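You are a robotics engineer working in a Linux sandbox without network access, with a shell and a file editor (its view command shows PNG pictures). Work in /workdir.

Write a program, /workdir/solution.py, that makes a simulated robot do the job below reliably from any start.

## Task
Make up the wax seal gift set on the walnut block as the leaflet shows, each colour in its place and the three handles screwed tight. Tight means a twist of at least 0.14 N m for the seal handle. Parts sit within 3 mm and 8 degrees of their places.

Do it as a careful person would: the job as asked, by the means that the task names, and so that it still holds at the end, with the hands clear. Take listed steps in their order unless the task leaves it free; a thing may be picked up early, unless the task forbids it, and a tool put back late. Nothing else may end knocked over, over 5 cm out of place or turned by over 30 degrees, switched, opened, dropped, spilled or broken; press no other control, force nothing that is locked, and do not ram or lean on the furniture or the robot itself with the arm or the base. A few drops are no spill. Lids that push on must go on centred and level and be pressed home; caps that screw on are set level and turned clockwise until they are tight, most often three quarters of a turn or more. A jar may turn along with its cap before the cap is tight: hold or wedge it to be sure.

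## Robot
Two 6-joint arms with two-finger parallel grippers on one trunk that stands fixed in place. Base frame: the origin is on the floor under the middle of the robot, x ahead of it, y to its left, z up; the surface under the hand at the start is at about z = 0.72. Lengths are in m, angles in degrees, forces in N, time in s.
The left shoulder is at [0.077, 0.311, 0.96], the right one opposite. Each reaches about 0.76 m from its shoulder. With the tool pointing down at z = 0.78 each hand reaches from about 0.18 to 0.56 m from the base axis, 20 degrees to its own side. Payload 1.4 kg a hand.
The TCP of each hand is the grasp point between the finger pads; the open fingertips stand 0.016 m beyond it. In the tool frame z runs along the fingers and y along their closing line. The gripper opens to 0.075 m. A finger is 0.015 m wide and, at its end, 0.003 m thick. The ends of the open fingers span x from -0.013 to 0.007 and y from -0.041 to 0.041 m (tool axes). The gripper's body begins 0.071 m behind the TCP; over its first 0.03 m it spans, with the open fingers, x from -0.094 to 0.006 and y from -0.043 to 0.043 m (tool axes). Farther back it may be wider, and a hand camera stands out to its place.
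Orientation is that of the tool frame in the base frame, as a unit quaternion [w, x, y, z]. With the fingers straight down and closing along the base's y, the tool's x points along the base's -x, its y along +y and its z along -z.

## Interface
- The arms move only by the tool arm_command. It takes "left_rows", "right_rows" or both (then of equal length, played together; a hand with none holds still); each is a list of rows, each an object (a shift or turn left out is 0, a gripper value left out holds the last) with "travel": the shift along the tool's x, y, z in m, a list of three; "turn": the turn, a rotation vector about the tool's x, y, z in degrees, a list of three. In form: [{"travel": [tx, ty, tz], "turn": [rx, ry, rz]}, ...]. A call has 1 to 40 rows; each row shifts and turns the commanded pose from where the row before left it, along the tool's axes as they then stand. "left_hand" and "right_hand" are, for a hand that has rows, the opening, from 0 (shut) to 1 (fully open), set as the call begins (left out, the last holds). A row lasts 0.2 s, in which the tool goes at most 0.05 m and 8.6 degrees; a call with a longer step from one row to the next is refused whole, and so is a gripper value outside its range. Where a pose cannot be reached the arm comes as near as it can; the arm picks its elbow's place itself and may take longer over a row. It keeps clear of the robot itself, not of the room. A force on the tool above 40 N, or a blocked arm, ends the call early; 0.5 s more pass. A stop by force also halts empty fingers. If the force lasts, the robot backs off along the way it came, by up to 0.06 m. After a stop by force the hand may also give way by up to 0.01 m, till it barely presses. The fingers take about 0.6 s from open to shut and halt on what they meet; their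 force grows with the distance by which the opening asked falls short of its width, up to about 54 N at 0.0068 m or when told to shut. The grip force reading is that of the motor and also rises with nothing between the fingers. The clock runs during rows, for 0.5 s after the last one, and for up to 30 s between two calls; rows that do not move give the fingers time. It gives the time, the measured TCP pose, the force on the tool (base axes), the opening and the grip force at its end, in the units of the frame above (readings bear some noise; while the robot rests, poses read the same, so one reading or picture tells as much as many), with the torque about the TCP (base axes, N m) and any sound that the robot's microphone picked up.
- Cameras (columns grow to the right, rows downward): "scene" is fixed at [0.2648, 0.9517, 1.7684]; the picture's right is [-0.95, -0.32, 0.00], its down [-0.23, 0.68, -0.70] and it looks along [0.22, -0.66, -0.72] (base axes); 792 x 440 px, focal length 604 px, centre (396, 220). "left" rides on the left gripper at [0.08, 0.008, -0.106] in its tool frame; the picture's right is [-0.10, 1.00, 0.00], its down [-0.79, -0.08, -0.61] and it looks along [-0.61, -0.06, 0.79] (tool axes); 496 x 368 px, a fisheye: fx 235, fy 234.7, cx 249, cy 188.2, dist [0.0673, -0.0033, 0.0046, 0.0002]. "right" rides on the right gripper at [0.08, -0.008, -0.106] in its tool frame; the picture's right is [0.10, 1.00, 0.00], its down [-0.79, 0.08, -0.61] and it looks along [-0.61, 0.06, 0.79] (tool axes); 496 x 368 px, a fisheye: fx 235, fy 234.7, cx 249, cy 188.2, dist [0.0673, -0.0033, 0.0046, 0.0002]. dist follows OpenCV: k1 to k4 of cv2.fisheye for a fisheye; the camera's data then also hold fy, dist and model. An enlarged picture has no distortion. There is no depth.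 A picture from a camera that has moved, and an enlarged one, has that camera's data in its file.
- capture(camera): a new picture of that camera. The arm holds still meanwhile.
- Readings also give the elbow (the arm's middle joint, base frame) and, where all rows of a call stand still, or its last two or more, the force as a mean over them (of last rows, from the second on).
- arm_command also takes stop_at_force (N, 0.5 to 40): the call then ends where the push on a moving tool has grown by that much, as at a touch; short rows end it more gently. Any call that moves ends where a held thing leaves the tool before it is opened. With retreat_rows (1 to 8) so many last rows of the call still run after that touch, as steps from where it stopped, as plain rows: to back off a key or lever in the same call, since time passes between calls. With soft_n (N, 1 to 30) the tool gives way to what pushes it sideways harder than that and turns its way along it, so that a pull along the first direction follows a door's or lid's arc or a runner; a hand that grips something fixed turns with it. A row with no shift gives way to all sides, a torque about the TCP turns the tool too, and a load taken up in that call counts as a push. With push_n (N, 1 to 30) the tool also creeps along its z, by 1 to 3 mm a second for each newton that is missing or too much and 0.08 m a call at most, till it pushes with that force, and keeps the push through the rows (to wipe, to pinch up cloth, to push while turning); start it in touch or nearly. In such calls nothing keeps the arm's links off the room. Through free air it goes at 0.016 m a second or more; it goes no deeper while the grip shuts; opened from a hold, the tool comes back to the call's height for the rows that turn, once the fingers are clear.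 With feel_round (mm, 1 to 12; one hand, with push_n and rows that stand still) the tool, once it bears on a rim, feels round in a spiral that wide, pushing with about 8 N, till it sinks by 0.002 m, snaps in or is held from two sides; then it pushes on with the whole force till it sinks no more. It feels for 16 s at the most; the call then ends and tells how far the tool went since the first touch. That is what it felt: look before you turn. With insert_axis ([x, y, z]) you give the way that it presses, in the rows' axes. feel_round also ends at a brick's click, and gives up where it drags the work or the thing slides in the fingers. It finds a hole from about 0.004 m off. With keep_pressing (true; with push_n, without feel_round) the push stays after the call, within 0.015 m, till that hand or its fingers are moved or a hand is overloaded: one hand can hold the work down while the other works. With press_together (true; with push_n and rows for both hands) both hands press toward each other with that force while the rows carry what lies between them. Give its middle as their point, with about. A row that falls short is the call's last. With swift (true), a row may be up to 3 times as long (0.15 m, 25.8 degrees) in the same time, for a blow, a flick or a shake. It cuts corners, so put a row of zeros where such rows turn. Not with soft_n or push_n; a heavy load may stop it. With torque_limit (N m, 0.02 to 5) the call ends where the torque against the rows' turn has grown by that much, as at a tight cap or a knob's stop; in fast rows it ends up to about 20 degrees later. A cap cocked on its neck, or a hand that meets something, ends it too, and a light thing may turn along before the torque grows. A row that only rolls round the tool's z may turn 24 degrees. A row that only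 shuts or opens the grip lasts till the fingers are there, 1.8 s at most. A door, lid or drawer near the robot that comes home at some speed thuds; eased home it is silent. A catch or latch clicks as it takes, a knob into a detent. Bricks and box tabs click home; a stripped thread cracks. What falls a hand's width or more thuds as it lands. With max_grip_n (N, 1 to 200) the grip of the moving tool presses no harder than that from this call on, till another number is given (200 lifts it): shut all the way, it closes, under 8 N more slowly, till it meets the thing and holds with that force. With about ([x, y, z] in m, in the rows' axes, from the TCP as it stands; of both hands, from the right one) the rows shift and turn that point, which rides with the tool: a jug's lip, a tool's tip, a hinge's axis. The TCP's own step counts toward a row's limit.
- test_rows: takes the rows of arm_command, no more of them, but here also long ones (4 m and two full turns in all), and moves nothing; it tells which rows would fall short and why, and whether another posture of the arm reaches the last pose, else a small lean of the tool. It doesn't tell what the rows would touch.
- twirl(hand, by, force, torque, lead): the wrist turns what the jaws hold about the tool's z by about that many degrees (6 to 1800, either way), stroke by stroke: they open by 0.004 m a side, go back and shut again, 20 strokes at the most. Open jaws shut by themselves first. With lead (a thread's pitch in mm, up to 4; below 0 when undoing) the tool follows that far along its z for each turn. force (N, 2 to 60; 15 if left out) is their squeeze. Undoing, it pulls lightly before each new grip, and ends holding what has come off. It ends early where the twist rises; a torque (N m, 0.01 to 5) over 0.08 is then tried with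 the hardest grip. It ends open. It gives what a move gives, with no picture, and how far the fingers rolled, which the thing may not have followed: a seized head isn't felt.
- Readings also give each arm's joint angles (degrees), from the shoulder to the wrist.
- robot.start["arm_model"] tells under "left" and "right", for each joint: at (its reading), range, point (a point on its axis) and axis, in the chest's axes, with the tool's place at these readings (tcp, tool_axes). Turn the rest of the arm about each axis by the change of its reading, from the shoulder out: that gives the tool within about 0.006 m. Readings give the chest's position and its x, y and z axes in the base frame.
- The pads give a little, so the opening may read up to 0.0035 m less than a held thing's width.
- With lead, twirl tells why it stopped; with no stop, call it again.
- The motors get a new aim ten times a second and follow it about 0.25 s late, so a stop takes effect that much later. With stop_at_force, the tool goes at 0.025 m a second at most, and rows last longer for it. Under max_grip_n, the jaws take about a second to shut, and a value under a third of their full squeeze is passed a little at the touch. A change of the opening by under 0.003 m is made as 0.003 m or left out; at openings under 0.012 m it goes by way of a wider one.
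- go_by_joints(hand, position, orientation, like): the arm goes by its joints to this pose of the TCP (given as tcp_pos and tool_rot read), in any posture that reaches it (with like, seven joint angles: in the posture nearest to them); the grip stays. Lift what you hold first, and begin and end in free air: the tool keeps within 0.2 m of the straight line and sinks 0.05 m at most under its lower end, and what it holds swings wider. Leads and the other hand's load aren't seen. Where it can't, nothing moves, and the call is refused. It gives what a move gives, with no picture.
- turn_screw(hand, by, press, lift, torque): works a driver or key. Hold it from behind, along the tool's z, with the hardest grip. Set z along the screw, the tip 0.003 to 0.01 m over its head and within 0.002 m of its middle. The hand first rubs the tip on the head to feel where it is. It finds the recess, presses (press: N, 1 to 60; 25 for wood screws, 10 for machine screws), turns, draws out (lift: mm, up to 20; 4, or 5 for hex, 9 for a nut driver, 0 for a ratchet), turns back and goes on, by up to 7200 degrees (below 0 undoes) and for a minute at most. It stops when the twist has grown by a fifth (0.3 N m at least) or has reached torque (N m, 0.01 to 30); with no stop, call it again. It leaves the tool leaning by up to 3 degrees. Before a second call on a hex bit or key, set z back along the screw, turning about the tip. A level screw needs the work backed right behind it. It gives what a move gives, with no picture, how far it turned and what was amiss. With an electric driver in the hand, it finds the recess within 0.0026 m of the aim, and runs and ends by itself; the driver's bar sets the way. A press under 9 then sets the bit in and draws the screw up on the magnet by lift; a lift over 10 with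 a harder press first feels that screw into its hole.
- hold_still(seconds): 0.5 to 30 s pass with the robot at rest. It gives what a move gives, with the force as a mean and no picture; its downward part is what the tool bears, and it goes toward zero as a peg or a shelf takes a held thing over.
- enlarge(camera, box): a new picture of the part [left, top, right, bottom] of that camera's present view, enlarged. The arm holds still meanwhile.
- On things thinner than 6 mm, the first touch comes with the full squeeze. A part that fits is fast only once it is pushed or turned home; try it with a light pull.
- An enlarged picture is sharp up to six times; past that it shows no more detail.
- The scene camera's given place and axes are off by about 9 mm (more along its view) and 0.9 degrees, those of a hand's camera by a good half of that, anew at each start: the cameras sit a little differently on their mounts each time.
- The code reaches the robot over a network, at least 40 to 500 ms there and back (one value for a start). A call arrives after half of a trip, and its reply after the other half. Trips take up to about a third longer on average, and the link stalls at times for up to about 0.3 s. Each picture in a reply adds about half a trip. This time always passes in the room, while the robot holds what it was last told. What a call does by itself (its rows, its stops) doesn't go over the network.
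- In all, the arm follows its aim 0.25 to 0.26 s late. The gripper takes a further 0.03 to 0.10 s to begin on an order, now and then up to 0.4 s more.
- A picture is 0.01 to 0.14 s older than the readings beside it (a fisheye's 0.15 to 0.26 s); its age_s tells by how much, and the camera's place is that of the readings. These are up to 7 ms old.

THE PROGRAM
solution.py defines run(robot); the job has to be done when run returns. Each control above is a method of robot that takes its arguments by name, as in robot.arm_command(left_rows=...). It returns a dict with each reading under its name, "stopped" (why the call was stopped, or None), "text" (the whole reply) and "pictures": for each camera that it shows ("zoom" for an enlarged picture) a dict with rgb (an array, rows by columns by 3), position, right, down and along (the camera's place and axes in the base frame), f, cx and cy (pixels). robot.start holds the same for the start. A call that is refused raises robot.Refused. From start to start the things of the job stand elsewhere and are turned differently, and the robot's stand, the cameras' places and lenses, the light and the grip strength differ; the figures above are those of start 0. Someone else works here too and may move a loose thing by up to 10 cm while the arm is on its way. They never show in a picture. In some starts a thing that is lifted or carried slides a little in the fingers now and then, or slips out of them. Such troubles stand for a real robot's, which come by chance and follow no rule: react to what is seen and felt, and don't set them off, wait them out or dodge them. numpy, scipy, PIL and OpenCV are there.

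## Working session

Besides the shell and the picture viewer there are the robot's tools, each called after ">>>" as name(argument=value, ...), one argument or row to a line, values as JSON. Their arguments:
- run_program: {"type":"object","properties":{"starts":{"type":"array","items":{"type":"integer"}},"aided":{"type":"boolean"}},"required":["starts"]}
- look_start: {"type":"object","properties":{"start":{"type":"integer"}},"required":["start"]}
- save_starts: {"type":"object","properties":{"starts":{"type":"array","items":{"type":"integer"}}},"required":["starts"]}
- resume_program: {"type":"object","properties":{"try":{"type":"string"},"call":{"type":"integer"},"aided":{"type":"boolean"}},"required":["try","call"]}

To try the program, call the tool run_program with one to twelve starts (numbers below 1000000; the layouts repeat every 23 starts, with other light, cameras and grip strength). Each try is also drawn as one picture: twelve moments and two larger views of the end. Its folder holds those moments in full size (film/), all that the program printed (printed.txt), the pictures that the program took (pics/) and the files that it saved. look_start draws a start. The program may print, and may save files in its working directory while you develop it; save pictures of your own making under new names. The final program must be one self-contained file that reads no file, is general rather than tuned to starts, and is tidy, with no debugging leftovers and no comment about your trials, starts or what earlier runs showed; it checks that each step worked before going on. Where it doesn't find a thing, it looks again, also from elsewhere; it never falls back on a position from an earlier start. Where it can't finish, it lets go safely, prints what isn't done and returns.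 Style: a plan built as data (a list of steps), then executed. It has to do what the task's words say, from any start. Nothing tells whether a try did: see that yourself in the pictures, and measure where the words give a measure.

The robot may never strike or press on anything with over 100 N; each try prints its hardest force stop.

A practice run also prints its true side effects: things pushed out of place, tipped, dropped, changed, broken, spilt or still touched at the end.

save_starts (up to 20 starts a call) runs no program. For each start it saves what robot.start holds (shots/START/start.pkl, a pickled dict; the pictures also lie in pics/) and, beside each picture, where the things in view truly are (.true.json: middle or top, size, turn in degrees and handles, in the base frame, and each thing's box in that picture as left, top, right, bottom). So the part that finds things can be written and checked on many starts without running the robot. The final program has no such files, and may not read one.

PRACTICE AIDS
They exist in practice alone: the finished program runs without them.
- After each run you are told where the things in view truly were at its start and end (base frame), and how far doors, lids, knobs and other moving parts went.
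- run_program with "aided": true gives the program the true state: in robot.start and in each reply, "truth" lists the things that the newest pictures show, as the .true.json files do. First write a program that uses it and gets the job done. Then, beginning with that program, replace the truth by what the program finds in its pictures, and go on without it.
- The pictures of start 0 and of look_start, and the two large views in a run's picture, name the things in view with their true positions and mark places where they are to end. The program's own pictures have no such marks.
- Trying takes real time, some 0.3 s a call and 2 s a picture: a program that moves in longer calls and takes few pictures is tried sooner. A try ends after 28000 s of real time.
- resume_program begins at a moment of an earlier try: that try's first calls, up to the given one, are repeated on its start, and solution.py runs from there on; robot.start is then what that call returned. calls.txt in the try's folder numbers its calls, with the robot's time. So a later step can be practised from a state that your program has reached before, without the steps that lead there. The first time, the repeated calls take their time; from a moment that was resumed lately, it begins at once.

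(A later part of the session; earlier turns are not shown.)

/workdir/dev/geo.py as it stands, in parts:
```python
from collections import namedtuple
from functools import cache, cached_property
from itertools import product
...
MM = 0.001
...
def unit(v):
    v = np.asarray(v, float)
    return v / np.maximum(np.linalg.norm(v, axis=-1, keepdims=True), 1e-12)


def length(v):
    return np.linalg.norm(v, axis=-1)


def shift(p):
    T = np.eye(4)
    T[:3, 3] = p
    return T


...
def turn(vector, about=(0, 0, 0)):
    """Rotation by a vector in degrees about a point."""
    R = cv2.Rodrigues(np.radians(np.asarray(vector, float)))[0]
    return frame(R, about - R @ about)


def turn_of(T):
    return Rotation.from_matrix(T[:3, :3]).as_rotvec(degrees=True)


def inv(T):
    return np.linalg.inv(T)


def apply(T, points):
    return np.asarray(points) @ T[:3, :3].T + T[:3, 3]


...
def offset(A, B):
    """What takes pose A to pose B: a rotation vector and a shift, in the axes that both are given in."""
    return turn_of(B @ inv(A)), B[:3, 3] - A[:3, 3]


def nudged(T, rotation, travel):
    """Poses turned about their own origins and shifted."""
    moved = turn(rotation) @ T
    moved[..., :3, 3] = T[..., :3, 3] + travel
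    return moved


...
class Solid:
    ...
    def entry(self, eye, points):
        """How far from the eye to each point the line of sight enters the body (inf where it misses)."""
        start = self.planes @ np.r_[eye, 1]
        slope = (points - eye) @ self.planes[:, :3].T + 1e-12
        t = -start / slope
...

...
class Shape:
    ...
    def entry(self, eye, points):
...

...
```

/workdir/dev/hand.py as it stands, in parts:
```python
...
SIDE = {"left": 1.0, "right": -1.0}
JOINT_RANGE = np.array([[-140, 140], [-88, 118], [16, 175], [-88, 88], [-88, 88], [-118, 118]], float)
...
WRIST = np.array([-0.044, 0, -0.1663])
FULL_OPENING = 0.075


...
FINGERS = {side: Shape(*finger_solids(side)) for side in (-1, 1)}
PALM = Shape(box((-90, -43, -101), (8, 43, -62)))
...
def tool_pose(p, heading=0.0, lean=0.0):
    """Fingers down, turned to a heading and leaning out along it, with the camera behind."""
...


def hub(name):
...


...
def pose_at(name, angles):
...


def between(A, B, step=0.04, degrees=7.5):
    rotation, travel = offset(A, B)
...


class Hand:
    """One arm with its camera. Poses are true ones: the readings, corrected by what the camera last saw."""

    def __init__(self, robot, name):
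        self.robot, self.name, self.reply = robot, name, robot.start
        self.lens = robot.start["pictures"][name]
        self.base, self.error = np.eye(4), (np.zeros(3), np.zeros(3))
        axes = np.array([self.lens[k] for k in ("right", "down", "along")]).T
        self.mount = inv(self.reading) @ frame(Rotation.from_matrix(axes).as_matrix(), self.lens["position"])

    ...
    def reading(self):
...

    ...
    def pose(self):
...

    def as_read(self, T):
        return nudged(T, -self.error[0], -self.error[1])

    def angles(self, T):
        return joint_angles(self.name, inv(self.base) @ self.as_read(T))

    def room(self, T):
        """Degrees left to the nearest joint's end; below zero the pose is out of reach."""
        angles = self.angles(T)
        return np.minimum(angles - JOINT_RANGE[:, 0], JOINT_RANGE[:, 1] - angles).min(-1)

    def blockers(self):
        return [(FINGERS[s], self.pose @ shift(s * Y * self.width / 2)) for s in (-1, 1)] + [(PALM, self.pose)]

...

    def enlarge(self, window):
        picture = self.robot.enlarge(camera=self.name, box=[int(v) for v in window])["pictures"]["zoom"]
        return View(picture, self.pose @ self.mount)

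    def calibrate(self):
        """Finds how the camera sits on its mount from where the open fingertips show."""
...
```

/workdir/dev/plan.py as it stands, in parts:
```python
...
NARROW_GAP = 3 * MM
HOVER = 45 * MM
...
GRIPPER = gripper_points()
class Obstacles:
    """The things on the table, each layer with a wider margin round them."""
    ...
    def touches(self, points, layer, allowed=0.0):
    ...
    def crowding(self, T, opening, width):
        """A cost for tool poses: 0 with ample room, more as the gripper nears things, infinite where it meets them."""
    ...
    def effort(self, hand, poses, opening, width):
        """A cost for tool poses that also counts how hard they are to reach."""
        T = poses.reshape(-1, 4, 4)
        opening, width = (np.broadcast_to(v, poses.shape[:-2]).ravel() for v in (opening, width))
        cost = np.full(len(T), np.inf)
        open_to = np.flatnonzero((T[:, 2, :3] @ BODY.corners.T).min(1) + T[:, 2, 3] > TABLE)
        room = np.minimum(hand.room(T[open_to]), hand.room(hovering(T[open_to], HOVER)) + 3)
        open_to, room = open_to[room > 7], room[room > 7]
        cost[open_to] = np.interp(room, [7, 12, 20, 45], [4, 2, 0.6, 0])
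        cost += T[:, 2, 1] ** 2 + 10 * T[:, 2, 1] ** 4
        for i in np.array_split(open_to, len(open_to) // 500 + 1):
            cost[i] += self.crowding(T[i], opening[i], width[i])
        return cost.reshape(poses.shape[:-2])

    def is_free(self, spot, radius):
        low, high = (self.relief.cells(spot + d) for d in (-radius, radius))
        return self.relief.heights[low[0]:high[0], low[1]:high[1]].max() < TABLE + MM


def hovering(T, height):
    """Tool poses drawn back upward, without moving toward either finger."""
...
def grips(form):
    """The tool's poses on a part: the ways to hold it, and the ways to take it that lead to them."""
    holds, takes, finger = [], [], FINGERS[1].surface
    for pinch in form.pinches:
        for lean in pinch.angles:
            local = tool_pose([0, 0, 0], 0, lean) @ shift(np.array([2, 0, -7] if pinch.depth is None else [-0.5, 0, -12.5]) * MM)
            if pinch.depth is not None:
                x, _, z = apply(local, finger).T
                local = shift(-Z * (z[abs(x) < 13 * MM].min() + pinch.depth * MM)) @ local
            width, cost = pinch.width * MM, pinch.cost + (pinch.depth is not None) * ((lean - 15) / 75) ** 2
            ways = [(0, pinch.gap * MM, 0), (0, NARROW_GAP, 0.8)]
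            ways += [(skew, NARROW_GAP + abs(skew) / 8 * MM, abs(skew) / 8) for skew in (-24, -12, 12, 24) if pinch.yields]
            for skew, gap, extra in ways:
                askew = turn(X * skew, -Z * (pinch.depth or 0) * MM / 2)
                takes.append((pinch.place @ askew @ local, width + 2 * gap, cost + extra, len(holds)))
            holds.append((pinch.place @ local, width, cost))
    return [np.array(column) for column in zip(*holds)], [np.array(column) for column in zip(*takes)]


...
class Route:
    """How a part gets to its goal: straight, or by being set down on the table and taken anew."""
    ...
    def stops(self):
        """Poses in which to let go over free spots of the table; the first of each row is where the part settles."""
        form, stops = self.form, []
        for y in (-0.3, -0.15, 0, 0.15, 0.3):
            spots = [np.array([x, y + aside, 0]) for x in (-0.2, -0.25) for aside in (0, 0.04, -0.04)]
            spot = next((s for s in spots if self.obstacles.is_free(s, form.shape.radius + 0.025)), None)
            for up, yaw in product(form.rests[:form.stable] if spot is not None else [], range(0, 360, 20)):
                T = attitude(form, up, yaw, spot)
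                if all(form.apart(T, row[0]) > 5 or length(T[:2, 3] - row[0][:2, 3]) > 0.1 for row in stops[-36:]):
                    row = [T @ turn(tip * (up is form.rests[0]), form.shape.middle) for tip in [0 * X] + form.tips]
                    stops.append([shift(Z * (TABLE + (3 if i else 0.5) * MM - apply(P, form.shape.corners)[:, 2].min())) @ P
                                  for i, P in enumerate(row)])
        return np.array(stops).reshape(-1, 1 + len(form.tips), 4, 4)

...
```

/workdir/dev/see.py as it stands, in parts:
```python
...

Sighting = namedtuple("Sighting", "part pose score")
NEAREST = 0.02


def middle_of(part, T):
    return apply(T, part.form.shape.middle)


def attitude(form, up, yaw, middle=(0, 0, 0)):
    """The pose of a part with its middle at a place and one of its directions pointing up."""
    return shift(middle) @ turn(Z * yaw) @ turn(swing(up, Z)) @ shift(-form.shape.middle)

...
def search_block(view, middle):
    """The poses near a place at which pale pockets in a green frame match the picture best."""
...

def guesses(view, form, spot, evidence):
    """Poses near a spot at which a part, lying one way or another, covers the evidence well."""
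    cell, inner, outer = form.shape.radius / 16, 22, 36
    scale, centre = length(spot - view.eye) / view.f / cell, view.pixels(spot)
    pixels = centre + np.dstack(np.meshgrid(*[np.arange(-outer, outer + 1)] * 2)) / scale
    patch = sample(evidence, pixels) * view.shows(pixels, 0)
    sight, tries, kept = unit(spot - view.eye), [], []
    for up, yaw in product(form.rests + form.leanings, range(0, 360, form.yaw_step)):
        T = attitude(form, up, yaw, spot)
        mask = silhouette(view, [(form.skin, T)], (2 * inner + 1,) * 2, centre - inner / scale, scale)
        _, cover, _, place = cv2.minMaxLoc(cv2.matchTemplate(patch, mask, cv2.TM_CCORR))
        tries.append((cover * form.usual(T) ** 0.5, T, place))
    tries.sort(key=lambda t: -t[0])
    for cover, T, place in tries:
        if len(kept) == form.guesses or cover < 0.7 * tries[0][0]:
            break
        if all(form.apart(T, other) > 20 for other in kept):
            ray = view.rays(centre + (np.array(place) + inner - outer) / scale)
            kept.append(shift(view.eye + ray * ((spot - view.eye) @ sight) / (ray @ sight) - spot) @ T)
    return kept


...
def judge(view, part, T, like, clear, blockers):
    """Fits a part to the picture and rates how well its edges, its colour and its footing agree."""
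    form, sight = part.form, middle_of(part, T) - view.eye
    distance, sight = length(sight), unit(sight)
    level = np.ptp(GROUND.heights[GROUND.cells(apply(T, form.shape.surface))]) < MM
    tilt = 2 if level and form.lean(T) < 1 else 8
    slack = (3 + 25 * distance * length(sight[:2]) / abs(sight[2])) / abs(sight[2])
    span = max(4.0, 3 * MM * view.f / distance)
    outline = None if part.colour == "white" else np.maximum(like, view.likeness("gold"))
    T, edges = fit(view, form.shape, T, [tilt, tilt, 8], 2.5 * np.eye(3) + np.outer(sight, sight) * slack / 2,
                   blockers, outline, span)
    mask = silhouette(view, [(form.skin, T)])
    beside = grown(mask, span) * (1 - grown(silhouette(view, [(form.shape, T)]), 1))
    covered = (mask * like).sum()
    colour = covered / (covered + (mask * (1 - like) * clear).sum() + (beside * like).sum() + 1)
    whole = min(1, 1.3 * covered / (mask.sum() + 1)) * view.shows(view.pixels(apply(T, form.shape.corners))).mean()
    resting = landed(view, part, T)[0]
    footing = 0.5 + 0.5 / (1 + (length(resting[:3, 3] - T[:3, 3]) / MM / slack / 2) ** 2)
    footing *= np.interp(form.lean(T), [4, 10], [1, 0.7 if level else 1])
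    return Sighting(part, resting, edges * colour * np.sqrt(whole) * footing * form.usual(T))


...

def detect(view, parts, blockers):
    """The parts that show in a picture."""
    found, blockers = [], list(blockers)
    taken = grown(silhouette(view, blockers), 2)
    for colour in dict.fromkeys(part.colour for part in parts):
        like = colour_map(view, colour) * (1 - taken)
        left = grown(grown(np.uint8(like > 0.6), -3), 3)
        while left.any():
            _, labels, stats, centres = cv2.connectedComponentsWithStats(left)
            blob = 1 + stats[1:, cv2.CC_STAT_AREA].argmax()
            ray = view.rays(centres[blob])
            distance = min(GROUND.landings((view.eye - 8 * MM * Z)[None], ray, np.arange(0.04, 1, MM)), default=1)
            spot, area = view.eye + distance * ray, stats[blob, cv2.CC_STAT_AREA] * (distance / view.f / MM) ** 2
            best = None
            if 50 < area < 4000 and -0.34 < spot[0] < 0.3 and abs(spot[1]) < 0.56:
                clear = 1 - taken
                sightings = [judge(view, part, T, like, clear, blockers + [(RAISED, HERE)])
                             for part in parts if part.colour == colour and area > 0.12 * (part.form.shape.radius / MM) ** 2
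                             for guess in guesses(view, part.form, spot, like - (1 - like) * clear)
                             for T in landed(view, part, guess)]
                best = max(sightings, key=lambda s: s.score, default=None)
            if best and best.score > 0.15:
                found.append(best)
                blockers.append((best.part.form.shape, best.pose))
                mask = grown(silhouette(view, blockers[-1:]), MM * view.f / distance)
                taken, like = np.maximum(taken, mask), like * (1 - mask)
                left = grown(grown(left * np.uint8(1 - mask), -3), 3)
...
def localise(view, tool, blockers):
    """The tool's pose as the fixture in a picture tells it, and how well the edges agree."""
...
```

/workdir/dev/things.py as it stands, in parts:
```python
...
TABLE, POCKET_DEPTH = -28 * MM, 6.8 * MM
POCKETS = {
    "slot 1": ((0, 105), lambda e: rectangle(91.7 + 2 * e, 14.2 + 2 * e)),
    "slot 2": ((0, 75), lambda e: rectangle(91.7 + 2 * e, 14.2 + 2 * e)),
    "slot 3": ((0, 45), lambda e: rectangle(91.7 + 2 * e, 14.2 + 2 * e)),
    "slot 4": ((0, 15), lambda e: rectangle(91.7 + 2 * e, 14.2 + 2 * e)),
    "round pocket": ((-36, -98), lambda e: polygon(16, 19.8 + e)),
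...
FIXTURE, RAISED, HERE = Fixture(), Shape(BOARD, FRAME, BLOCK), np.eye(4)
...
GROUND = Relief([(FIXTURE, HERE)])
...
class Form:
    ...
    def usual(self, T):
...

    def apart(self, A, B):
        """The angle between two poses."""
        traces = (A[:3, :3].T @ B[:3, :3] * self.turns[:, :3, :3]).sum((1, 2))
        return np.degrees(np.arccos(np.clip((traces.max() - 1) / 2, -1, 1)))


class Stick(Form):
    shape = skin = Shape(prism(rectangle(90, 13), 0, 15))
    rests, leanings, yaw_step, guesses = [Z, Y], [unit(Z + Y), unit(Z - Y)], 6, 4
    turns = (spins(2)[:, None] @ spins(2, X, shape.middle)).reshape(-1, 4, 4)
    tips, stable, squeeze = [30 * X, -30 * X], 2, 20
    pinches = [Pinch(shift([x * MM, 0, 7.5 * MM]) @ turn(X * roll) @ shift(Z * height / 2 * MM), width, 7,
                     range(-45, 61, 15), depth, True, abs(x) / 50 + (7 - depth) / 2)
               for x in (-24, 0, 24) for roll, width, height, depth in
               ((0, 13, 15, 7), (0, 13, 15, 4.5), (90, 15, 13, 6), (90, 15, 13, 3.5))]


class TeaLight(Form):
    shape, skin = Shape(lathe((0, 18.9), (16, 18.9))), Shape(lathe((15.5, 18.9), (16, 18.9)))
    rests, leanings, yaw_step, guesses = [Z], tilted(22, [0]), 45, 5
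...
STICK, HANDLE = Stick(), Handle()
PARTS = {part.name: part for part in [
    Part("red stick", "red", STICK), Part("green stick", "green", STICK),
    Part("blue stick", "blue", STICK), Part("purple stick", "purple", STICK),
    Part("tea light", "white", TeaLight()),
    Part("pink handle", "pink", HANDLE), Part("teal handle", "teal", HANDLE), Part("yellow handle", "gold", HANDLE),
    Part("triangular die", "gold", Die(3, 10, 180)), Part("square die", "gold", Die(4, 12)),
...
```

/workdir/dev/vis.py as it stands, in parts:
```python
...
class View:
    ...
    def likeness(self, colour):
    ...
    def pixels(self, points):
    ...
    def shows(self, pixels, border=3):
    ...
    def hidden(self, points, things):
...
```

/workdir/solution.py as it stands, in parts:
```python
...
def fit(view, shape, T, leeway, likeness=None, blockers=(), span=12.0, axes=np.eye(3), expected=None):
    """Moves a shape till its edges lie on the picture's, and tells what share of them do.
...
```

```bash
cd /workdir/dev; python3 - <<'E'
s=open('hand.py').read()
s=s.replace('''class Hand:
    """One arm''','''class Setback(Exception):
    """A step has not worked."""


Load = namedtuple("Load", "part hold width")


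class Hand:
    """One arm''')
s=s.replace('''        self.base, self.error = np.eye(4), (np.zeros(3), np.zeros(3))
''','''        self.base, self.error, self.anchors = np.eye(4), np.zeros((2, 3)), []
        self.load, self.parked = None, False
''')
s=s.replace('''    def as_read(self, T):
        return nudged(T, -self.error[0], -self.error[1])
''','''    def as_read(self, T):
        return nudged(T, *-self.error)

    def correct(self, tool, anchor=False):
        """Takes a pose for the true one. Anchors also tell where the robot stands."""
        if anchor:
            self.anchors.append([apply(T, [0 * WRIST, WRIST]) for T in (inv(self.base) @ self.reading, tool)])
            read, true = np.concatenate(self.anchors, 1)
            M = (true - true.mean(0)).T @ (read - read.mean(0))
            yaw = np.degrees(np.arctan2(M[1, 0] - M[0, 1], M[0, 0] + M[1, 1]))
            self.base = shift(true.mean(0)) @ turn(Z * yaw) @ shift(-read.mean(0))
        self.error = np.array(offset(self.reading, tool))
''')
a=s.index('    def blockers(self):'); b=s.index('    def enlarge(self')
s=s[:a]+'''    def gripper(self):
        return [(FINGERS[s], self.pose @ shift(s * Y * self.width / 2)) for s in (-1, 1)] + [(PALM, self.pose)]

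    def carried(self):
        return [(self.load.part.form.shape, self.pose @ inv(self.load.hold))] if self.load else []

    def follow(self, poses, opening=None, rest=1, error=None, **options):
        """Leads the tool through poses, on the way to which the readings' error turns into the given one.

        Tells whether a limit that was asked for has stopped it."""
        errors = np.linspace(self.error, self.error if error is None else error, len(poses) + 1)
        chain = np.array([nudged(T, *-e) for T, e in zip([self.pose, *poses], errors)])
        rows = [{"travel": S[:3, 3].tolist(), "turn": turn_of(S).tolist()} for S in inv(chain[:-1]) @ chain[1:]]
        rows += [{}] * rest
        if opening is not None:
            options[f"{self.name}_hand"] = float(np.clip(opening / FULL_OPENING, 0, 1))
        self.parked = False
        for i in range(0, len(rows), 40):
            self.reply = self.robot.arm_command(**{f"{self.name}_rows": rows[i:i + 40]}, **options)
            if self.reply["stopped"]:
                break
        self.error = errors[length(chain[:, :3, :3] - self.reading[:3, :3]).sum(1).argmin()]
        if self.load and self.width < self.load.width - 5 * MM:
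            raise Setback(f"the {self.load.part.name} has slipped out of the fingers")
        if self.reply["stopped"] and not {"torque_limit", "feel_round"} & set(options):
            raise Setback(f"the {self.name} arm was stopped: {self.reply['stopped']}")
        return bool(self.reply["stopped"])

    def move(self, T, step=0.02, **options):
        self.follow(between(self.pose, T, step), **options)

    def reach(self, T, tolerance=1.2, tries=3):
        """Moves, and makes up for what the soft joints leave undone (mm and degrees)."""
        for _ in range(tries):
            self.move(T)
            rotation, travel = offset(self.pose, T)
            if max(length(rotation), length(travel) / MM) < tolerance:
                break

    def shut(self, force):
        self.follow([], opening=0, rest=3, max_grip_n=force)

    def open(self, opening):
        self.load = None
        self.follow([], opening=opening, rest=3)

    def arc(self, *vias):
        """Poses from here through some others with the joints turning evenly, within their ranges."""
        angles, path = self.angles(np.array([self.pose, *vias])), []
        angles[1:-1] = angles[1:-1].clip(JOINT_RANGE[:, 0] + 5, JOINT_RANGE[:, 1] - 5)
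        for first, last in zip(angles, angles[1:]):
            count, excess = 1, 1
            while excess >= 1 and abs(last - first).max() > 0.1:
                count = int(np.ceil(count * excess * 1.01))
                poses = [nudged(self.base @ pose_at(self.name, q), *self.error) for q in np.linspace(first, last, count)]
                excess = max(max(length(r) / 8, length(p) / 0.045) for r, p in map(offset, poses, poses[1:]))
                path += poses[1:] * int(excess < 1)
        return path

    def vantages(self, point, distance, aside=0):
        """Poses that show a point above the fingertips, with costs that favour near and steep views."""
        x, y, _ = point - apply(self.base, hub(self.name))
        found = []
        for factor, above, lean in product((1, 1.2, 1.45, 1.75), (21, 31), range(-10, 50, 5)):
            T = tool_pose([0, 0, 0], np.degrees(np.arctan2(y, x)) + aside, lean)
            sight = T @ self.mount @ turn(X * above) @ shift(Z * distance * factor)
            T = shift(point - sight[:3, 3]) @ T
            if self.room(T) > 20:
                found.append((factor / abs(sight[2, 2]) ** 1.5 + 0.03 * above, T))
        return sorted(found, key=lambda f: f[0])

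    def look(self, point, radius):
        """An enlarged picture of what lies round a point."""
        local = apply(inv(self.pose @ self.mount), point)
        off_axis = min(np.arctan2(length(local[:2]), local[2]), 1.0)
        bent = off_axis * np.polyval(np.r_[self.lens["dist"][::-1], 1], off_axis ** 2)
        pixel = unit(local[:2]) * bent * self.lens["f"] + [self.lens["cx"], self.lens["cy"]]
        half = np.clip(np.arctan2(radius, length(local)) * self.lens["f"], 40, 110)
        middle = np.clip(pixel, half, np.array(self.lens["rgb"].shape[1::-1]) - half)
        return self.enlarge(np.r_[middle - half, middle + half])

'''+s[b:]
open('hand.py','w').write(s)

s=open('see.py').read()
s=s.replace('''Sighting = namedtuple("Sighting", "part pose score")''','''Sighting = namedtuple("Sighting", "part pose score distance")''')
s=s.replace("footing * form.usual(T))","footing * form.usual(T), distance)")
s=s.replace('''def guesses(view, form, spot, evidence):
    """Poses near a spot at which a part, lying one way or another, covers the evidence well."""''','''def guesses(view, form, spot, evidence, earlier):
    """Poses near a spot at which a part, lying as it did earlier or another way, covers the evidence well."""''')
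s=s.replace('''    for up, yaw in product(form.rests + form.leanings, range(0, 360, form.yaw_step)):
        T = attitude(form, up, yaw, spot)
''','''    poses = [shift(spot - apply(T, form.shape.middle)) @ T for T in earlier]
    poses += [attitude(form, up, yaw, spot) for up, yaw in product(form.rests + form.leanings, range(0, 360, form.yaw_step))]
    for i, T in enumerate(poses):
''')
s=s.replace("tries.append((cover * form.usual(T) ** 0.5, T, place))","tries.append((cover * (1.05 if i < len(earlier) else form.usual(T) ** 0.5), T, place))")
s=s.replace('''def detect(view, parts, blockers):
    """The parts that show in a picture."""''','''def detect(view, parts, blockers, earlier):
    """The parts that show in a picture."""''')
s=s.replace('''                clear = 1 - taken
''','''                clear, near = 1 - taken, [s for s in earlier if length(middle_of(s.part, s.pose) - spot) < 0.05]
''')
s=s.replace('''for guess in guesses(view, part.form, spot, like - (1 - like) * clear)''','''for guess in guesses(view, part.form, spot, like - (1 - like) * clear,
                                                  [s.pose for s in near if s.part is part])''')
open('see.py','w').write(s)

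s=open('plan.py').read()
s=s.replace('''        cost += T[:, 2, 1] ** 2 + 10 * T[:, 2, 1] ** 4
''','''        across = -SIDE[hand.name] * apply(inv(hand.base), T[:, :3, 3])[:, 1]
        cost += T[:, 2, 1] ** 2 + 10 * T[:, 2, 1] ** 4 + np.interp(across, [0.05, 0.15, 0.25], [0, 1, 30])
''')
s=s.replace('''        for y in (-0.3, -0.15, 0, 0.15, 0.3):
            spots = [np.array([x, y + aside, 0]) for x in (-0.2, -0.25) for aside in (0, 0.04, -0.04)]
''','''        for y in (-0.28, -0.14, 0, 0.14, 0.28):
            spots = [apply(self.hands[0].base, [x, y + aside, 0]) for x in (0.36, 0.32, 0.28) for aside in (0, 0.04, -0.04)]
''')
s=s.replace('''    def is_free(self, spot''','''    def risk(self, hand, path, opening):
        """A cost for leading the gripper and its load along a path."""
        points = GRIPPER[:, :3] + Y * (opening * GRIPPER[:, 4:5] + hand.width * GRIPPER[:, 5:6])
        if hand.load:
            points = np.r_[points, apply(inv(hand.load.hold), hand.load.part.form.shape.surface)]
        poses = np.array([hand.pose] + [T for A, B in zip([hand.pose] + path, path) for T in between(A, B, 0.01, 3)])
        points = points @ poses[:, :3, :3].transpose(0, 2, 1) + poses[:, None, :3, 3]
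        return (10 * self.touches(points, 2) + self.touches(points, 4, -15 * MM)).sum() + 0.05 * len(poses)

    def is_free(self, spot''')
open('plan.py','w').write(s)
E
cat > work.py <<'E'


# ---------------------------------------------------------------- the work

LIKELY, CLOSE = 0.25, 0.3
ON_STUD, SCREWED_HOME, STUD_TOP = 21 * MM, 16 * MM, 25 * MM
STROKE_OPENING, STROKE_GRIP, STROKE_PRESS, TWIST = 43 * MM, 40, 4 * MM, 0.25


def seat_of(pocket):
    return shift(np.r_[np.array(POCKETS[pocket][0]) * MM, -POCKET_DEPTH])


def nearest_turn(form, goal, T):
    return max(goal @ form.turns, key=lambda G: (G[:3, :3] * T[:3, :3]).sum())


def highest_corner(form, T, goal):
    """How far the underside of a part is above where it belongs, at the most."""
    return (apply(T, form.shape.corners) - apply(nearest_turn(form, goal, T), form.shape.corners))[
        apply(nearest_turn(form, goal, T), form.shape.corners)[:, 2] < goal[2, 3] + MM, 2].max()


def alike(T, other, mm, degrees):
    """Which tool poses are near another one."""
    trace = (T[..., :3, :3] * other[:3, :3]).sum((-1, -2))
    return (length(T[..., :3, 3] - other[:3, 3]) < mm * MM) & (trace > 1 + 2 * np.cos(np.radians(degrees)))


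def outline_of(view, part):
    return None if part.colour == "white" else np.maximum(view.likeness(part.colour), view.likeness("gold"))


class Bench:
    """The two hands, and what they know of the things on the table."""

    def __init__(self, robot):
        self.hands = [Hand(robot, name) for name in SIDE]
        self.sightings, self.placed, self.tight, self.failed_grips = [], {}, set(), []

    def fixed(self, but=()):
        return [(PARTS[name].form.shape, T) for name, T in self.placed.items() if name not in but]

    def things(self, but=None):
        return self.fixed() + [(s.part.form.shape, s.pose) for s in self.sightings if s is not but and s.score > LIKELY]

    # Getting about

    def travel(self, hand, T, opening=None):
        """Brings a hand to a pose, as high over the things as it has to, with the other hand out of the way."""
        for other in self.hands:
            if other is not hand:
                self.park(other)
        self.fly(hand, T, opening)

    def fly(self, hand, T, opening=None):
        obstacles = Obstacles(self.things())
        paths = [hand.arc(*[shift(Z * max(0, level - P[2, 3])) @ P for P in (hand.pose, T)], T)
                 for level in (-1, 0.06, 0.1, 0.14, 0.19)]
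        hand.follow(min(paths, key=lambda path: obstacles.risk(hand, path, max(opening or 0, hand.width))), opening)

    def park(self, hand):
        if not hand.parked:
            self.fly(hand, hand.base @ tool_pose([0.3, 0.45 * SIDE[hand.name], 0.96]))
            hand.parked = True

    def withdraw(self, hand):
        hand.move(hovering(hand.pose, HOVER))

    # Looking

    def observe(self, hand, point, radius, anchor=False):
        """Takes a picture, and corrects the hand's pose by the fixture in it."""
        view = hand.look(point, radius)
        tool, score = localise(view, hand.pose, hand.gripper() + hand.carried() + self.things())
        if score > 0.25:
            hand.correct(tool, anchor and score > 0.4)
            view.pose = tool @ hand.mount
        return view

    def search(self, hand, point, radius, anchor=False):
        """Looks for loose parts round a point and brings the sightings up to date."""
        view, blockers = self.observe(hand, point, radius, anchor), hand.gripper() + self.fixed()
        found = detect(view, [p for p in PARTS.values() if p.name not in self.placed], blockers, self.sightings)

        def in_plain_view(s):
            corners = apply(s.pose, s.part.form.shape.corners)
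            return (length(corners - view.eye).max() < CLOSE + 0.05 and view.shows(view.pixels(corners), 15).all()
                    and view.hidden(corners + 4 * MM * Z, blockers + [(RAISED, HERE)]).mean() < 0.2)

        def worth(s):
            return s.score / (s.distance + 0.3)

        self.sightings = [s for s in self.sightings if not in_plain_view(s)]
        for new in found:
            rivals = [s for s in self.sightings if s not in found and s.part.colour == new.part.colour
                      and length(middle_of(s.part, s.pose) - middle_of(new.part, new.pose))
                      < 0.55 * (s.part.form.shape.radius + new.part.form.shape.radius)]
            if all(worth(new) > 0.8 * worth(s) for s in rivals):
                self.sightings = [s for s in self.sightings if s not in rivals] + [new]
        return found

    def face(self, point, distance, aside=0):
        """Brings the hand that has the best view of a point there."""
        things, options = self.fixed() + [(RAISED, HERE)], []
        obstacles = Obstacles(self.things())
        for hand in self.hands:
            across = max(0, -SIDE[hand.name] * apply(inv(hand.base), point)[1])
            for cost, T in hand.vantages(point, distance, aside):
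                eye = (T @ hand.mount)[:3, 3]
                cost += any(shape.entry(apply(inv(P), eye), apply(inv(P), point[None])) < 0.9 for shape, P in things)
                cost += 10 * obstacles.risk_at(T, hand.width) + 0.3 * hand.parked + 3 * across
                options.append((cost, hand, T))
        if not options:
            return None
        _, hand, T = min(options, key=lambda o: o[0])
        self.travel(hand, T)
        return hand

    def look_at(self, point, distance, radius, aside=0):
        hand = self.face(point, distance, aside)
        return self.search(hand, point, radius, anchor=distance > CLOSE) if hand else []

    def find_block(self):
        """Each hand finds how its camera sits and where the block is."""
        for hand in self.hands:
            hand.follow(hand.arc(hand.base @ tool_pose([0.3, 0.45 * SIDE[hand.name], 0.96])), FULL_OPENING)
        for hand in self.hands:
            if not hand.anchors:
                self.find_block_with(hand)

    def find_block_with(self, hand):
        home, calibrated = hand.pose, hand.calibrate()
        for x, y, aside in ((0.54, 0.03, 0), (0.54, 0.03, 20), (0.5, 0.2, 0), (0.5, -0.12, 0), (0.38, 0.03, 0)):
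            point = np.array([x, y * SIDE[hand.name], 0.72 - TABLE])
            for _, T in hand.vantages(point, 0.42, aside)[:1]:
                hand.follow(hand.arc(T))
                calibrated = calibrated or hand.calibrate()
                view = hand.look(point, 0.19)
                block, score = max((fit(view, FIXTURE, T, 3, 10, hand.gripper(), view.likeness("pale"), 14)
                                    for T in search_block(view, point)), key=lambda f: f[1])
                if score > 0.5 and calibrated:
                    tool = hand.pose
                    hand.follow(hand.arc(home))
                    hand.correct(inv(block) @ hand.pose, anchor=True)
                    hand.parked = True
                    return
        hand.follow(hand.arc(home))
        raise Setback("the block was not found")

    def survey(self, aside=0):
        for x, y in ((0.11, 0.13), (0.11, 0.39), (-0.16, 0.39), (-0.16, 0.13),
                     (-0.16, -0.13), (-0.16, -0.39), (0.11, -0.39), (0.11, -0.13)):
            self.look_at(np.array([x, y, -15 * MM]), 0.36, 0.165, aside)

    def find(self, part):
        """Looks closely wherever a part may be, from several sides, till it is seen well."""
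        for aside, enough in ((0, 0.38), (35, 0.32), (-35, 0.26)):
            tried = []
            for _ in range(5):
                leads = [s for s in self.sightings if s.part.colour == part.colour
                         and all(length(middle_of(s.part, s.pose) - p) > 0.03 for p in tried)]
                if not leads:
                    break
                lead = max(leads, key=lambda s: s.score + 1 if s.part is part else s.distance - s.score)
                tried.append(middle_of(lead.part, lead.pose))
                radius = 0.06 if lead.score > LIKELY else 0.12
                for scale in (1, 1.7):
                    found = [s for s in self.look_at(tried[-1], 0.2 * scale, radius * scale ** 2, aside)
                             if s.part.colour == part.colour and s.score > LIKELY]
                    good = [s for s in found if s.part is part and s.score > enough and s.distance < 2 * CLOSE]
                    if good and scale == 1:
                        return max(good, key=lambda s: s.score)
                    if found:
                        break
            self.survey(aside / 2)
        raise Setback(f"the {part.name} was not found")

    def refit(self, view, part, T, blockers, turns, shifts, pivot=None, starts=(HERE,)):
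        """The pose of a part that is known to be about somewhere, and how well it fits."""
        span, outline = MM * view.f / length(middle_of(part, T) - view.eye), outline_of(view, part)
        return max((fit(view, part.form.shape, start @ T, turns, shifts, blockers + [(RAISED, HERE)], outline,
                        span * mm, T, pivot) for start in starts for mm in (1.5, 4)), key=lambda f: f[1])

    def watch(self, hand, point=None):
        """Looks how the part sits in the fingers, and tells its pose."""
        part, hold, _ = hand.load
        point = middle_of(part, hand.pose @ inv(hold)) if point is None else point
        view = self.observe(hand, point, part.form.shape.radius + 0.03)
        T, closing, pads = hand.pose @ inv(hold), hand.pose[:3, 1], apply(hand.pose, 10 * MM * Z)
        turns = 1.5 * np.eye(3) + 7 * np.outer(closing, closing) + 7 * np.outer(T[:3, 2], T[:3, 2])
        shifts = 3 * np.eye(3) - 2 * np.outer(closing, closing)
        slid = [shift(hand.pose[:3, :3] @ [x * MM, 0, z * MM]) @ turn(closing * swung, pads)
                for x, z in ((0, 0), (7, 0), (-7, 0), (0, 6)) for swung in (0, 15, -15)]
        for starts, enough in (((HERE,), 0.45), (slid, 0.22)):
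            seen, score = self.refit(view, part, T, hand.gripper() + self.fixed(), turns, shifts, apply(inv(T), pads), starts)
            if score > enough:
                hand.load = hand.load._replace(hold=inv(seen) @ hand.pose)
                return seen
        raise Setback(f"the {part.name} does not show in the fingers")

    def sits(self, hand, name):
        """Looks whether a part is where it was put."""
        part, goal = PARTS[name], self.placed[name]
        view = self.observe(hand, middle_of(part, goal), part.form.shape.radius + 0.03)
        T, score = self.refit(view, part, goal, hand.gripper() + self.fixed([name]), 4, [1, 1, 3])
        return score > 0.3 and length(T[:2, 3] - goal[:2, 3]) < 2.5 * MM and highest_corner(part.form, T, goal) < 2.8 * MM

    def lose(self, part, T):
        """Notes where to look first for a part that has come loose."""
        self.placed.pop(part.name, None)
        self.tight.discard(part.name)
        middle = middle_of(part, T)
        self.sightings.append(Sighting(part, shift(Z * (8 * MM - GROUND.gap(middle))) @ T, LIKELY, CLOSE))

    # Handling

    def approach(self, part, goal):
        """Brings an open hand over a part, ready for a grip from which there is a way to the goal."""
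        seen, hand = self.find(part), None
        for _ in range(6):
            def surcharge(candidate, T):
                failed = sum(3.0 * alike(T, other, 25, 25) for other in self.failed_grips)
                return failed - (0 if candidate is not hand else 1.5 * alike(hovering(T, HOVER), hand.pose, 20, 14))

            route = Route(part.form, goal, self.hands, Obstacles(self.things(but=seen)))
            take = route.take(seen.pose, surcharge)
            if take.cost == np.inf:
                raise Setback(f"there is no way to grip the {part.name}")
            over = hovering(seen.pose @ take.grip, HOVER)
            if take.hand is hand and alike(over, hand.pose, 20, 14):
                return take, seen, route
            hand = take.hand
            self.travel(hand, over, take.opening)
            middle = middle_of(part, seen.pose)
            found = [s for s in self.search(hand, middle, 0.075) if s.part is part and s.score > max(LIKELY, 0.5 * seen.score)]
            if found:
                seen = max(found, key=lambda s: s.score)
            else:
                self.failed_grips.append(seen.pose @ take.grip)
                self.lose(part, seen.pose)
                seen, hand = self.find(part), None
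        raise Setback(f"the {part.name} is not seen the same way twice")

    def pick_up(self, part, goal):
        take, seen, route = self.approach(part, goal)
        hand, T = take.hand, seen.pose
        hand.move(hovering(T @ take.grip, 20 * MM), opening=take.opening)
        view = hand.look(middle_of(part, T), part.form.shape.radius + 0.02)
        T, score = self.refit(view, part, T, hand.gripper() + self.fixed(), 2, 3)
        if score < LIKELY:
            raise Setback(f"the {part.name} is not under the hand")
        self.sightings = [s for s in self.sightings if s is not seen]
        self.failed_grips.append(T @ take.grip)
        self.lose(part, T)
        hand.reach(hovering(T @ take.grip, 13 * MM), tries=2)
        hand.move(T @ take.grip, 5 * MM)
        hand.shut(part.form.squeeze)
        width = hand.width + part.form.squeeze * PAD_GIVE
        if abs(width - take.width) > 3.5 * MM:
            raise Setback(f"the fingers have missed the {part.name}")
        hand.load = Load(part, part.form.as_felt(take.hold, width), width)
        self.sightings.pop()
        hand.move(shift(0.015 * Z) @ hovering(hand.pose, HOVER - 0.015))
        self.watch(hand)
        self.failed_grips.pop()
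        return hand, route

    def release(self, hand):
        hand.open(hand.load.width + 2 * NARROW_GAP + MM)
        self.withdraw(hand)

    def set_down(self, hand, T):
        part = hand.load.part
        self.travel(hand, shift(Z * 0.035) @ T @ hand.load.hold)
        self.observe(hand, middle_of(part, T), 0.15)
        hand.move(shift(Z * 0.01) @ T @ hand.load.hold)
        hand.move(shift(-Z * MM) @ T @ hand.load.hold, 4 * MM)
        self.release(hand)
        self.lose(part, T)

    def fetch(self, part, goal):
        """Gets a part into a hand in such a way that it can be put at its goal."""
        for _ in range(5):
            hand, route = self.pick_up(part, goal)
            T, arrived = route.put(hand, hand.load.hold, hand.load.width)
            if T is None:
                raise Setback(f"the {part.name} is held awkwardly")
            if arrived:
                return hand, T
            self.set_down(hand, T)
        raise Setback(f"the {part.name} does not come to lie handily")

    def insert(self, hand, goal, depth):
        """Lines the held part up over its goal, where a rim stands this high, and lowers it home."""
        form, spot = hand.load.part.form, middle_of(hand.load.part, goal)

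        def above(height):
            return shift(Z * height) @ goal @ hand.load.hold

        self.travel(hand, above(depth + 25 * MM))
        T = self.watch(hand)
        for _ in range(4):
            for height in (8 * MM, 3 * MM):
                goal = nearest_turn(form, goal, T)
                if hand.room(above(0)) < 2:
                    raise Setback(f"the {hand.load.part.name} has turned in the fingers")
                hand.move(above(depth + height), 6 * MM)
                T = self.watch(hand, spot)
            hand.follow([above(h) for h in np.linspace(depth + 2 * MM, -2 * MM, 6)])
            T = self.watch(hand, spot)
            if highest_corner(form, T, goal) < 0.45 * depth:
                return goal
        raise Setback(f"the {hand.load.part.name} does not go in")

    def put(self, name, goal, depth):
        part = PARTS[name]
        hand, goal = self.fetch(part, goal)
        goal = self.insert(hand, goal, depth)
        self.placed[name] = goal
        self.sightings = [s for s in self.sightings if s.part is not part]
        self.release(hand)
        if not self.sits(hand, name):
            self.lose(part, goal)
            raise Setback(f"the {name} has not stayed in its place")

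    def lay(self, name, pocket):
        if name not in self.placed:
            self.put(name, seat_of(pocket), POCKET_DEPTH)

    def recover(self):
        """After a setback, sets down what is still held and takes the hands out of the things."""
        for hand in self.hands:
            if hand.parked or not hand.anchors:
                continue
            load = hand.load
            if load and hand.width > load.width - 5 * MM:
                hand.move(shift(Z * 0.03) @ hand.pose)
                route = Route(load.part.form, HERE, self.hands, Obstacles(self.things()))
                T, _ = route.put(hand, load.hold, load.width, anywhere=True)
                if T is not None:
                    self.set_down(hand, T)
                    continue
            if load:
                self.lose(load.part, hand.carried()[0][1])
            hand.open(max(hand.width + 8 * MM, 15 * MM))
            self.withdraw(hand)

    # Screwing

    def stroke(self, name):
        """The hand and the poses for the longest clockwise stroke round a standing handle."""
        obstacles, options = Obstacles(self.fixed([name]) + self.things()[len(self.placed):]), []
        bulb = shift(self.placed[name][:3, 3] + Z * (58 * MM - (ON_STUD - SCREWED_HOME) / 2))
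        for hand, lean in product(self.hands, range(10, 61, 5)):
            poses = np.array([bulb @ tool_pose([0, 0, 0], heading, lean) @ shift(-PADS) for heading in range(720, 0, -6)])
            free = hand.room(poses) > 14
            free[free] = obstacles.crowding(poses[free], *np.outer([STROKE_OPENING, 27 * MM], np.ones(free.sum()))) < 2.5
            ends = np.flatnonzero(np.diff(np.r_[False, free, False])).reshape(-1, 2)
            for first, last in ends:
                spare = max(0, last - first - 25) // 2
                options.append((min(last - first, 25) - lean / 8, hand, list(poses[first + spare:last - spare])))
        _, hand, poses = max(options, key=lambda o: o[0], default=(0, None, []))
        if len(poses) < 6:
            raise Setback(f"there is no room to turn the {name}")
        return hand, poses

    def examine(self, hand, name, die):
        """Looks at a handle on its die: the die's pose, and the gap between the two."""
        seat, blockers = self.placed[die], hand.gripper() + self.fixed([name, die])
        view = self.observe(hand, seat[:3, 3] + 0.03 * Z, 0.055)
        handle = [(HANDLE.shape, seat @ shift(Z * ON_STUD))]
        D, score = self.refit(view, PARTS[die], seat, blockers + handle, 4, [0.7, 0.7, 3], np.zeros(3))
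        H, shown = self.refit(view, PARTS[name], D @ shift(Z * (ON_STUD + SCREWED_HOME) / 2), blockers, 3, [0.4, 0.4, 3], np.zeros(3))
        if shown < LIKELY:
            self.lose(PARTS[name], self.placed[name])
            raise Setback(f"the {name} has come off")
        return D, (inv(D) @ H)[2, 3] - SCREWED_HOME

    def screw_on(self, name, die):
        if die not in self.placed:
            raise Setback(f"the {die} is not in its pocket")
        if name not in self.placed:
            self.put(name, self.placed[die] @ shift(Z * ON_STUD), STUD_TOP - ON_STUD)
        if name not in self.tight:
            self.tighten(name, die)

    def tighten(self, name, die):
        """Turns a handle stroke by stroke, till the gap is shut and it has twice withstood the twist."""
        hand, poses = self.stroke(name)
        errors, stops = {}, 0
        for end in (-1, 0):
            self.travel(hand, hovering(poses[end], HOVER), STROKE_OPENING)
            self.examine(hand, name, die)
            errors[end] = hand.error
        for _ in range(12 + 400 // len(poses)):
            hand.reach(poses[0], tries=2)
            hand.shut(STROKE_GRIP)
            if abs(hand.width - 26 * MM) > 3 * MM:
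                raise Setback(f"the fingers have missed the {name}")
            pressed = shift(-Z * STROKE_PRESS) @ np.array(poses)
            stopped = hand.follow(pressed, error=errors[-1], torque_limit=TWIST)
            done = max(range(len(poses)), key=lambda i: (poses[i][:3, :3] * hand.pose[:3, :3]).sum())
            D, gap = self.examine(hand, name, die)
            errors[-1] = errors[-1] if stopped else hand.error
            stops = (stops + 1) * (stopped and gap < 1.2 * MM)
            hand.open(STROKE_OPENING)
            if stops > 1 and done < 5:
                self.placed[name] = self.placed[die] @ shift(Z * SCREWED_HOME)
                self.tight.add(name)
                return self.withdraw(hand)
            hand.follow(between(hand.pose, poses[done]) + poses[:done][::-1], error=errors[0])
            self.examine(hand, name, die)
            errors[0] = hand.error
        raise Setback(f"the {name} does not get tight")
E
cat > job.py <<'E'


# ---------------------------------------------------------------- the job

Step = namedtuple("Step", "aim action arguments", defaults=[()])

STICKS = [("red stick", "slot 1"), ("green stick", "slot 2"), ("blue stick", "slot 3"), ("purple stick", "slot 4")]
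DIES = [(f"{shape} die", f"{shape} pocket") for shape in ("square", "hexagonal", "triangular")]
SEALS = [("teal handle", "square die"), ("pink handle", "hexagonal die"), ("yellow handle", "triangular die")]

PLAN = [
    Step("finding the block", Bench.find_block),
    Step("looking over the table", Bench.survey),
    *[Step(f"{name} in {place}", Bench.lay, (name, place)) for name, place in STICKS + [("tea light", "round pocket")] + DIES],
    *[Step(f"{name} tight on {die}", Bench.screw_on, (name, die)) for name, die in SEALS],
]


def attempt(bench, step, troubles, tries=5):
    for _ in range(tries):
        try:
            step.action(bench, *step.arguments)
            return True
        except troubles as trouble:
            print(f"{step.aim}: {trouble}")
            bench.recover()
    return False


def run(robot):
    bench = Bench(robot)
    for step in PLAN:
        print(step.aim, attempt(bench, step, (Setback, robot.Refused)))
    for hand in bench.hands:
        bench.park(hand)
E
python3 - <<'E'
s=open('/workdir/dev/things.py').read()
s=s.replace('''    def apart(self, A, B):''','''    def as_felt(self, hold, width):
        """The hold that agrees with the width between the fingers."""
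        return hold

    def apart(self, A, B):''')
s=s.replace('''((0, 13, 15, 7), (0, 13, 15, 4.5), (90, 15, 13, 6), (90, 15, 13, 3.5))]
''','''((0, 13, 15, 7), (0, 13, 15, 4.5), (90, 15, 13, 6), (90, 15, 13, 3.5))]

    def as_felt(self, hold, width):
        return hold if (abs(hold[1, 1]) > 0.7) == (width < 14 * MM) else turn(X * 90, self.shape.middle) @ hold
''')
open('/workdir/dev/things.py','w').write(s)
s=open('/workdir/dev/hand.py').read()
s=s.replace("FULL_OPENING = 0.075\n","PADS = np.array([-2, 0, 7]) * MM\nFULL_OPENING, PAD_GIVE = 0.075, 0.033 * MM\n")
open('/workdir/dev/hand.py','w').write(s)
s=open('/workdir/dev/plan.py').read()
s=s.replace("shift(np.array([2, 0, -7] if pinch.depth is None else [-0.5, 0, -12.5]) * MM)","shift(-PADS if pinch.depth is None else np.array([-0.5, 0, -12.5]) * MM)")
s=s.replace('''    def is_free(self, spot''','''    def risk_at(self, T, opening):
        return self.touches(apply(T, GRIPPER[:, :3] + Y * opening * GRIPPER[:, 4:].sum(1, keepdims=True)), 4, -15 * MM)

    def is_free(self, spot''')
open('/workdir/dev/plan.py','w').write(s)
s=open('/workdir/dev/see.py').read()
s=s.replace('''Sighting = namedtuple("Sighting", "part pose score distance")
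NEAREST = 0.02
''','''NEAREST = 0.02


@dataclass(eq=False)
class Sighting:
    part: Part
    pose: np.ndarray
    score: float
    distance: float
''')
open('/workdir/dev/see.py','w').write(s)
s=open('/workdir/dev/geo.py').read()
s=s.replace("from functools import","from dataclasses import dataclass\nfrom functools import")
open('/workdir/dev/geo.py','w').write(s)
s=open('/workdir/dev/work.py').read()
s=s.replace('''                    tool = hand.pose
                    hand.follow(hand.arc(home))
                    hand.correct(inv(block) @ hand.pose, anchor=True)
                    hand.parked = True
                    return
''','''                    hand.correct(inv(block) @ hand.pose, anchor=True)
                    return self.park(hand)
''')
open('/workdir/dev/work.py','w').write(s)
E
ls ../runs/018_start0/pics | head -8; head -5 ../runs/018_start0/calls.txt | cut -c1-300; cat ../runs/018_start0/pics/$(ls ../runs/018_start0/pics | grep json | tail -1)
```

```text
000_left.json
000_left.png
000_right.json
000_right.png
000_scene.json
000_scene.png
001_scene.json
001_scene.png
1 0.2 s capture
2 1.5 s arm_command
3 1.7 s enlarge
4 3.9 s arm_command
5 4.1 s enlarge
{"position": [0.4845, -0.1352, 0.8974], "right": [-0.451, 0.8912, -0.0476], "down": [0.3196, 0.2112, 0.9237], "along": [0.8334, 0.4014, -0.38], "f": 451.6, "cx": 247.8, "cy": 469.5, "age_s": 0.212}
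```

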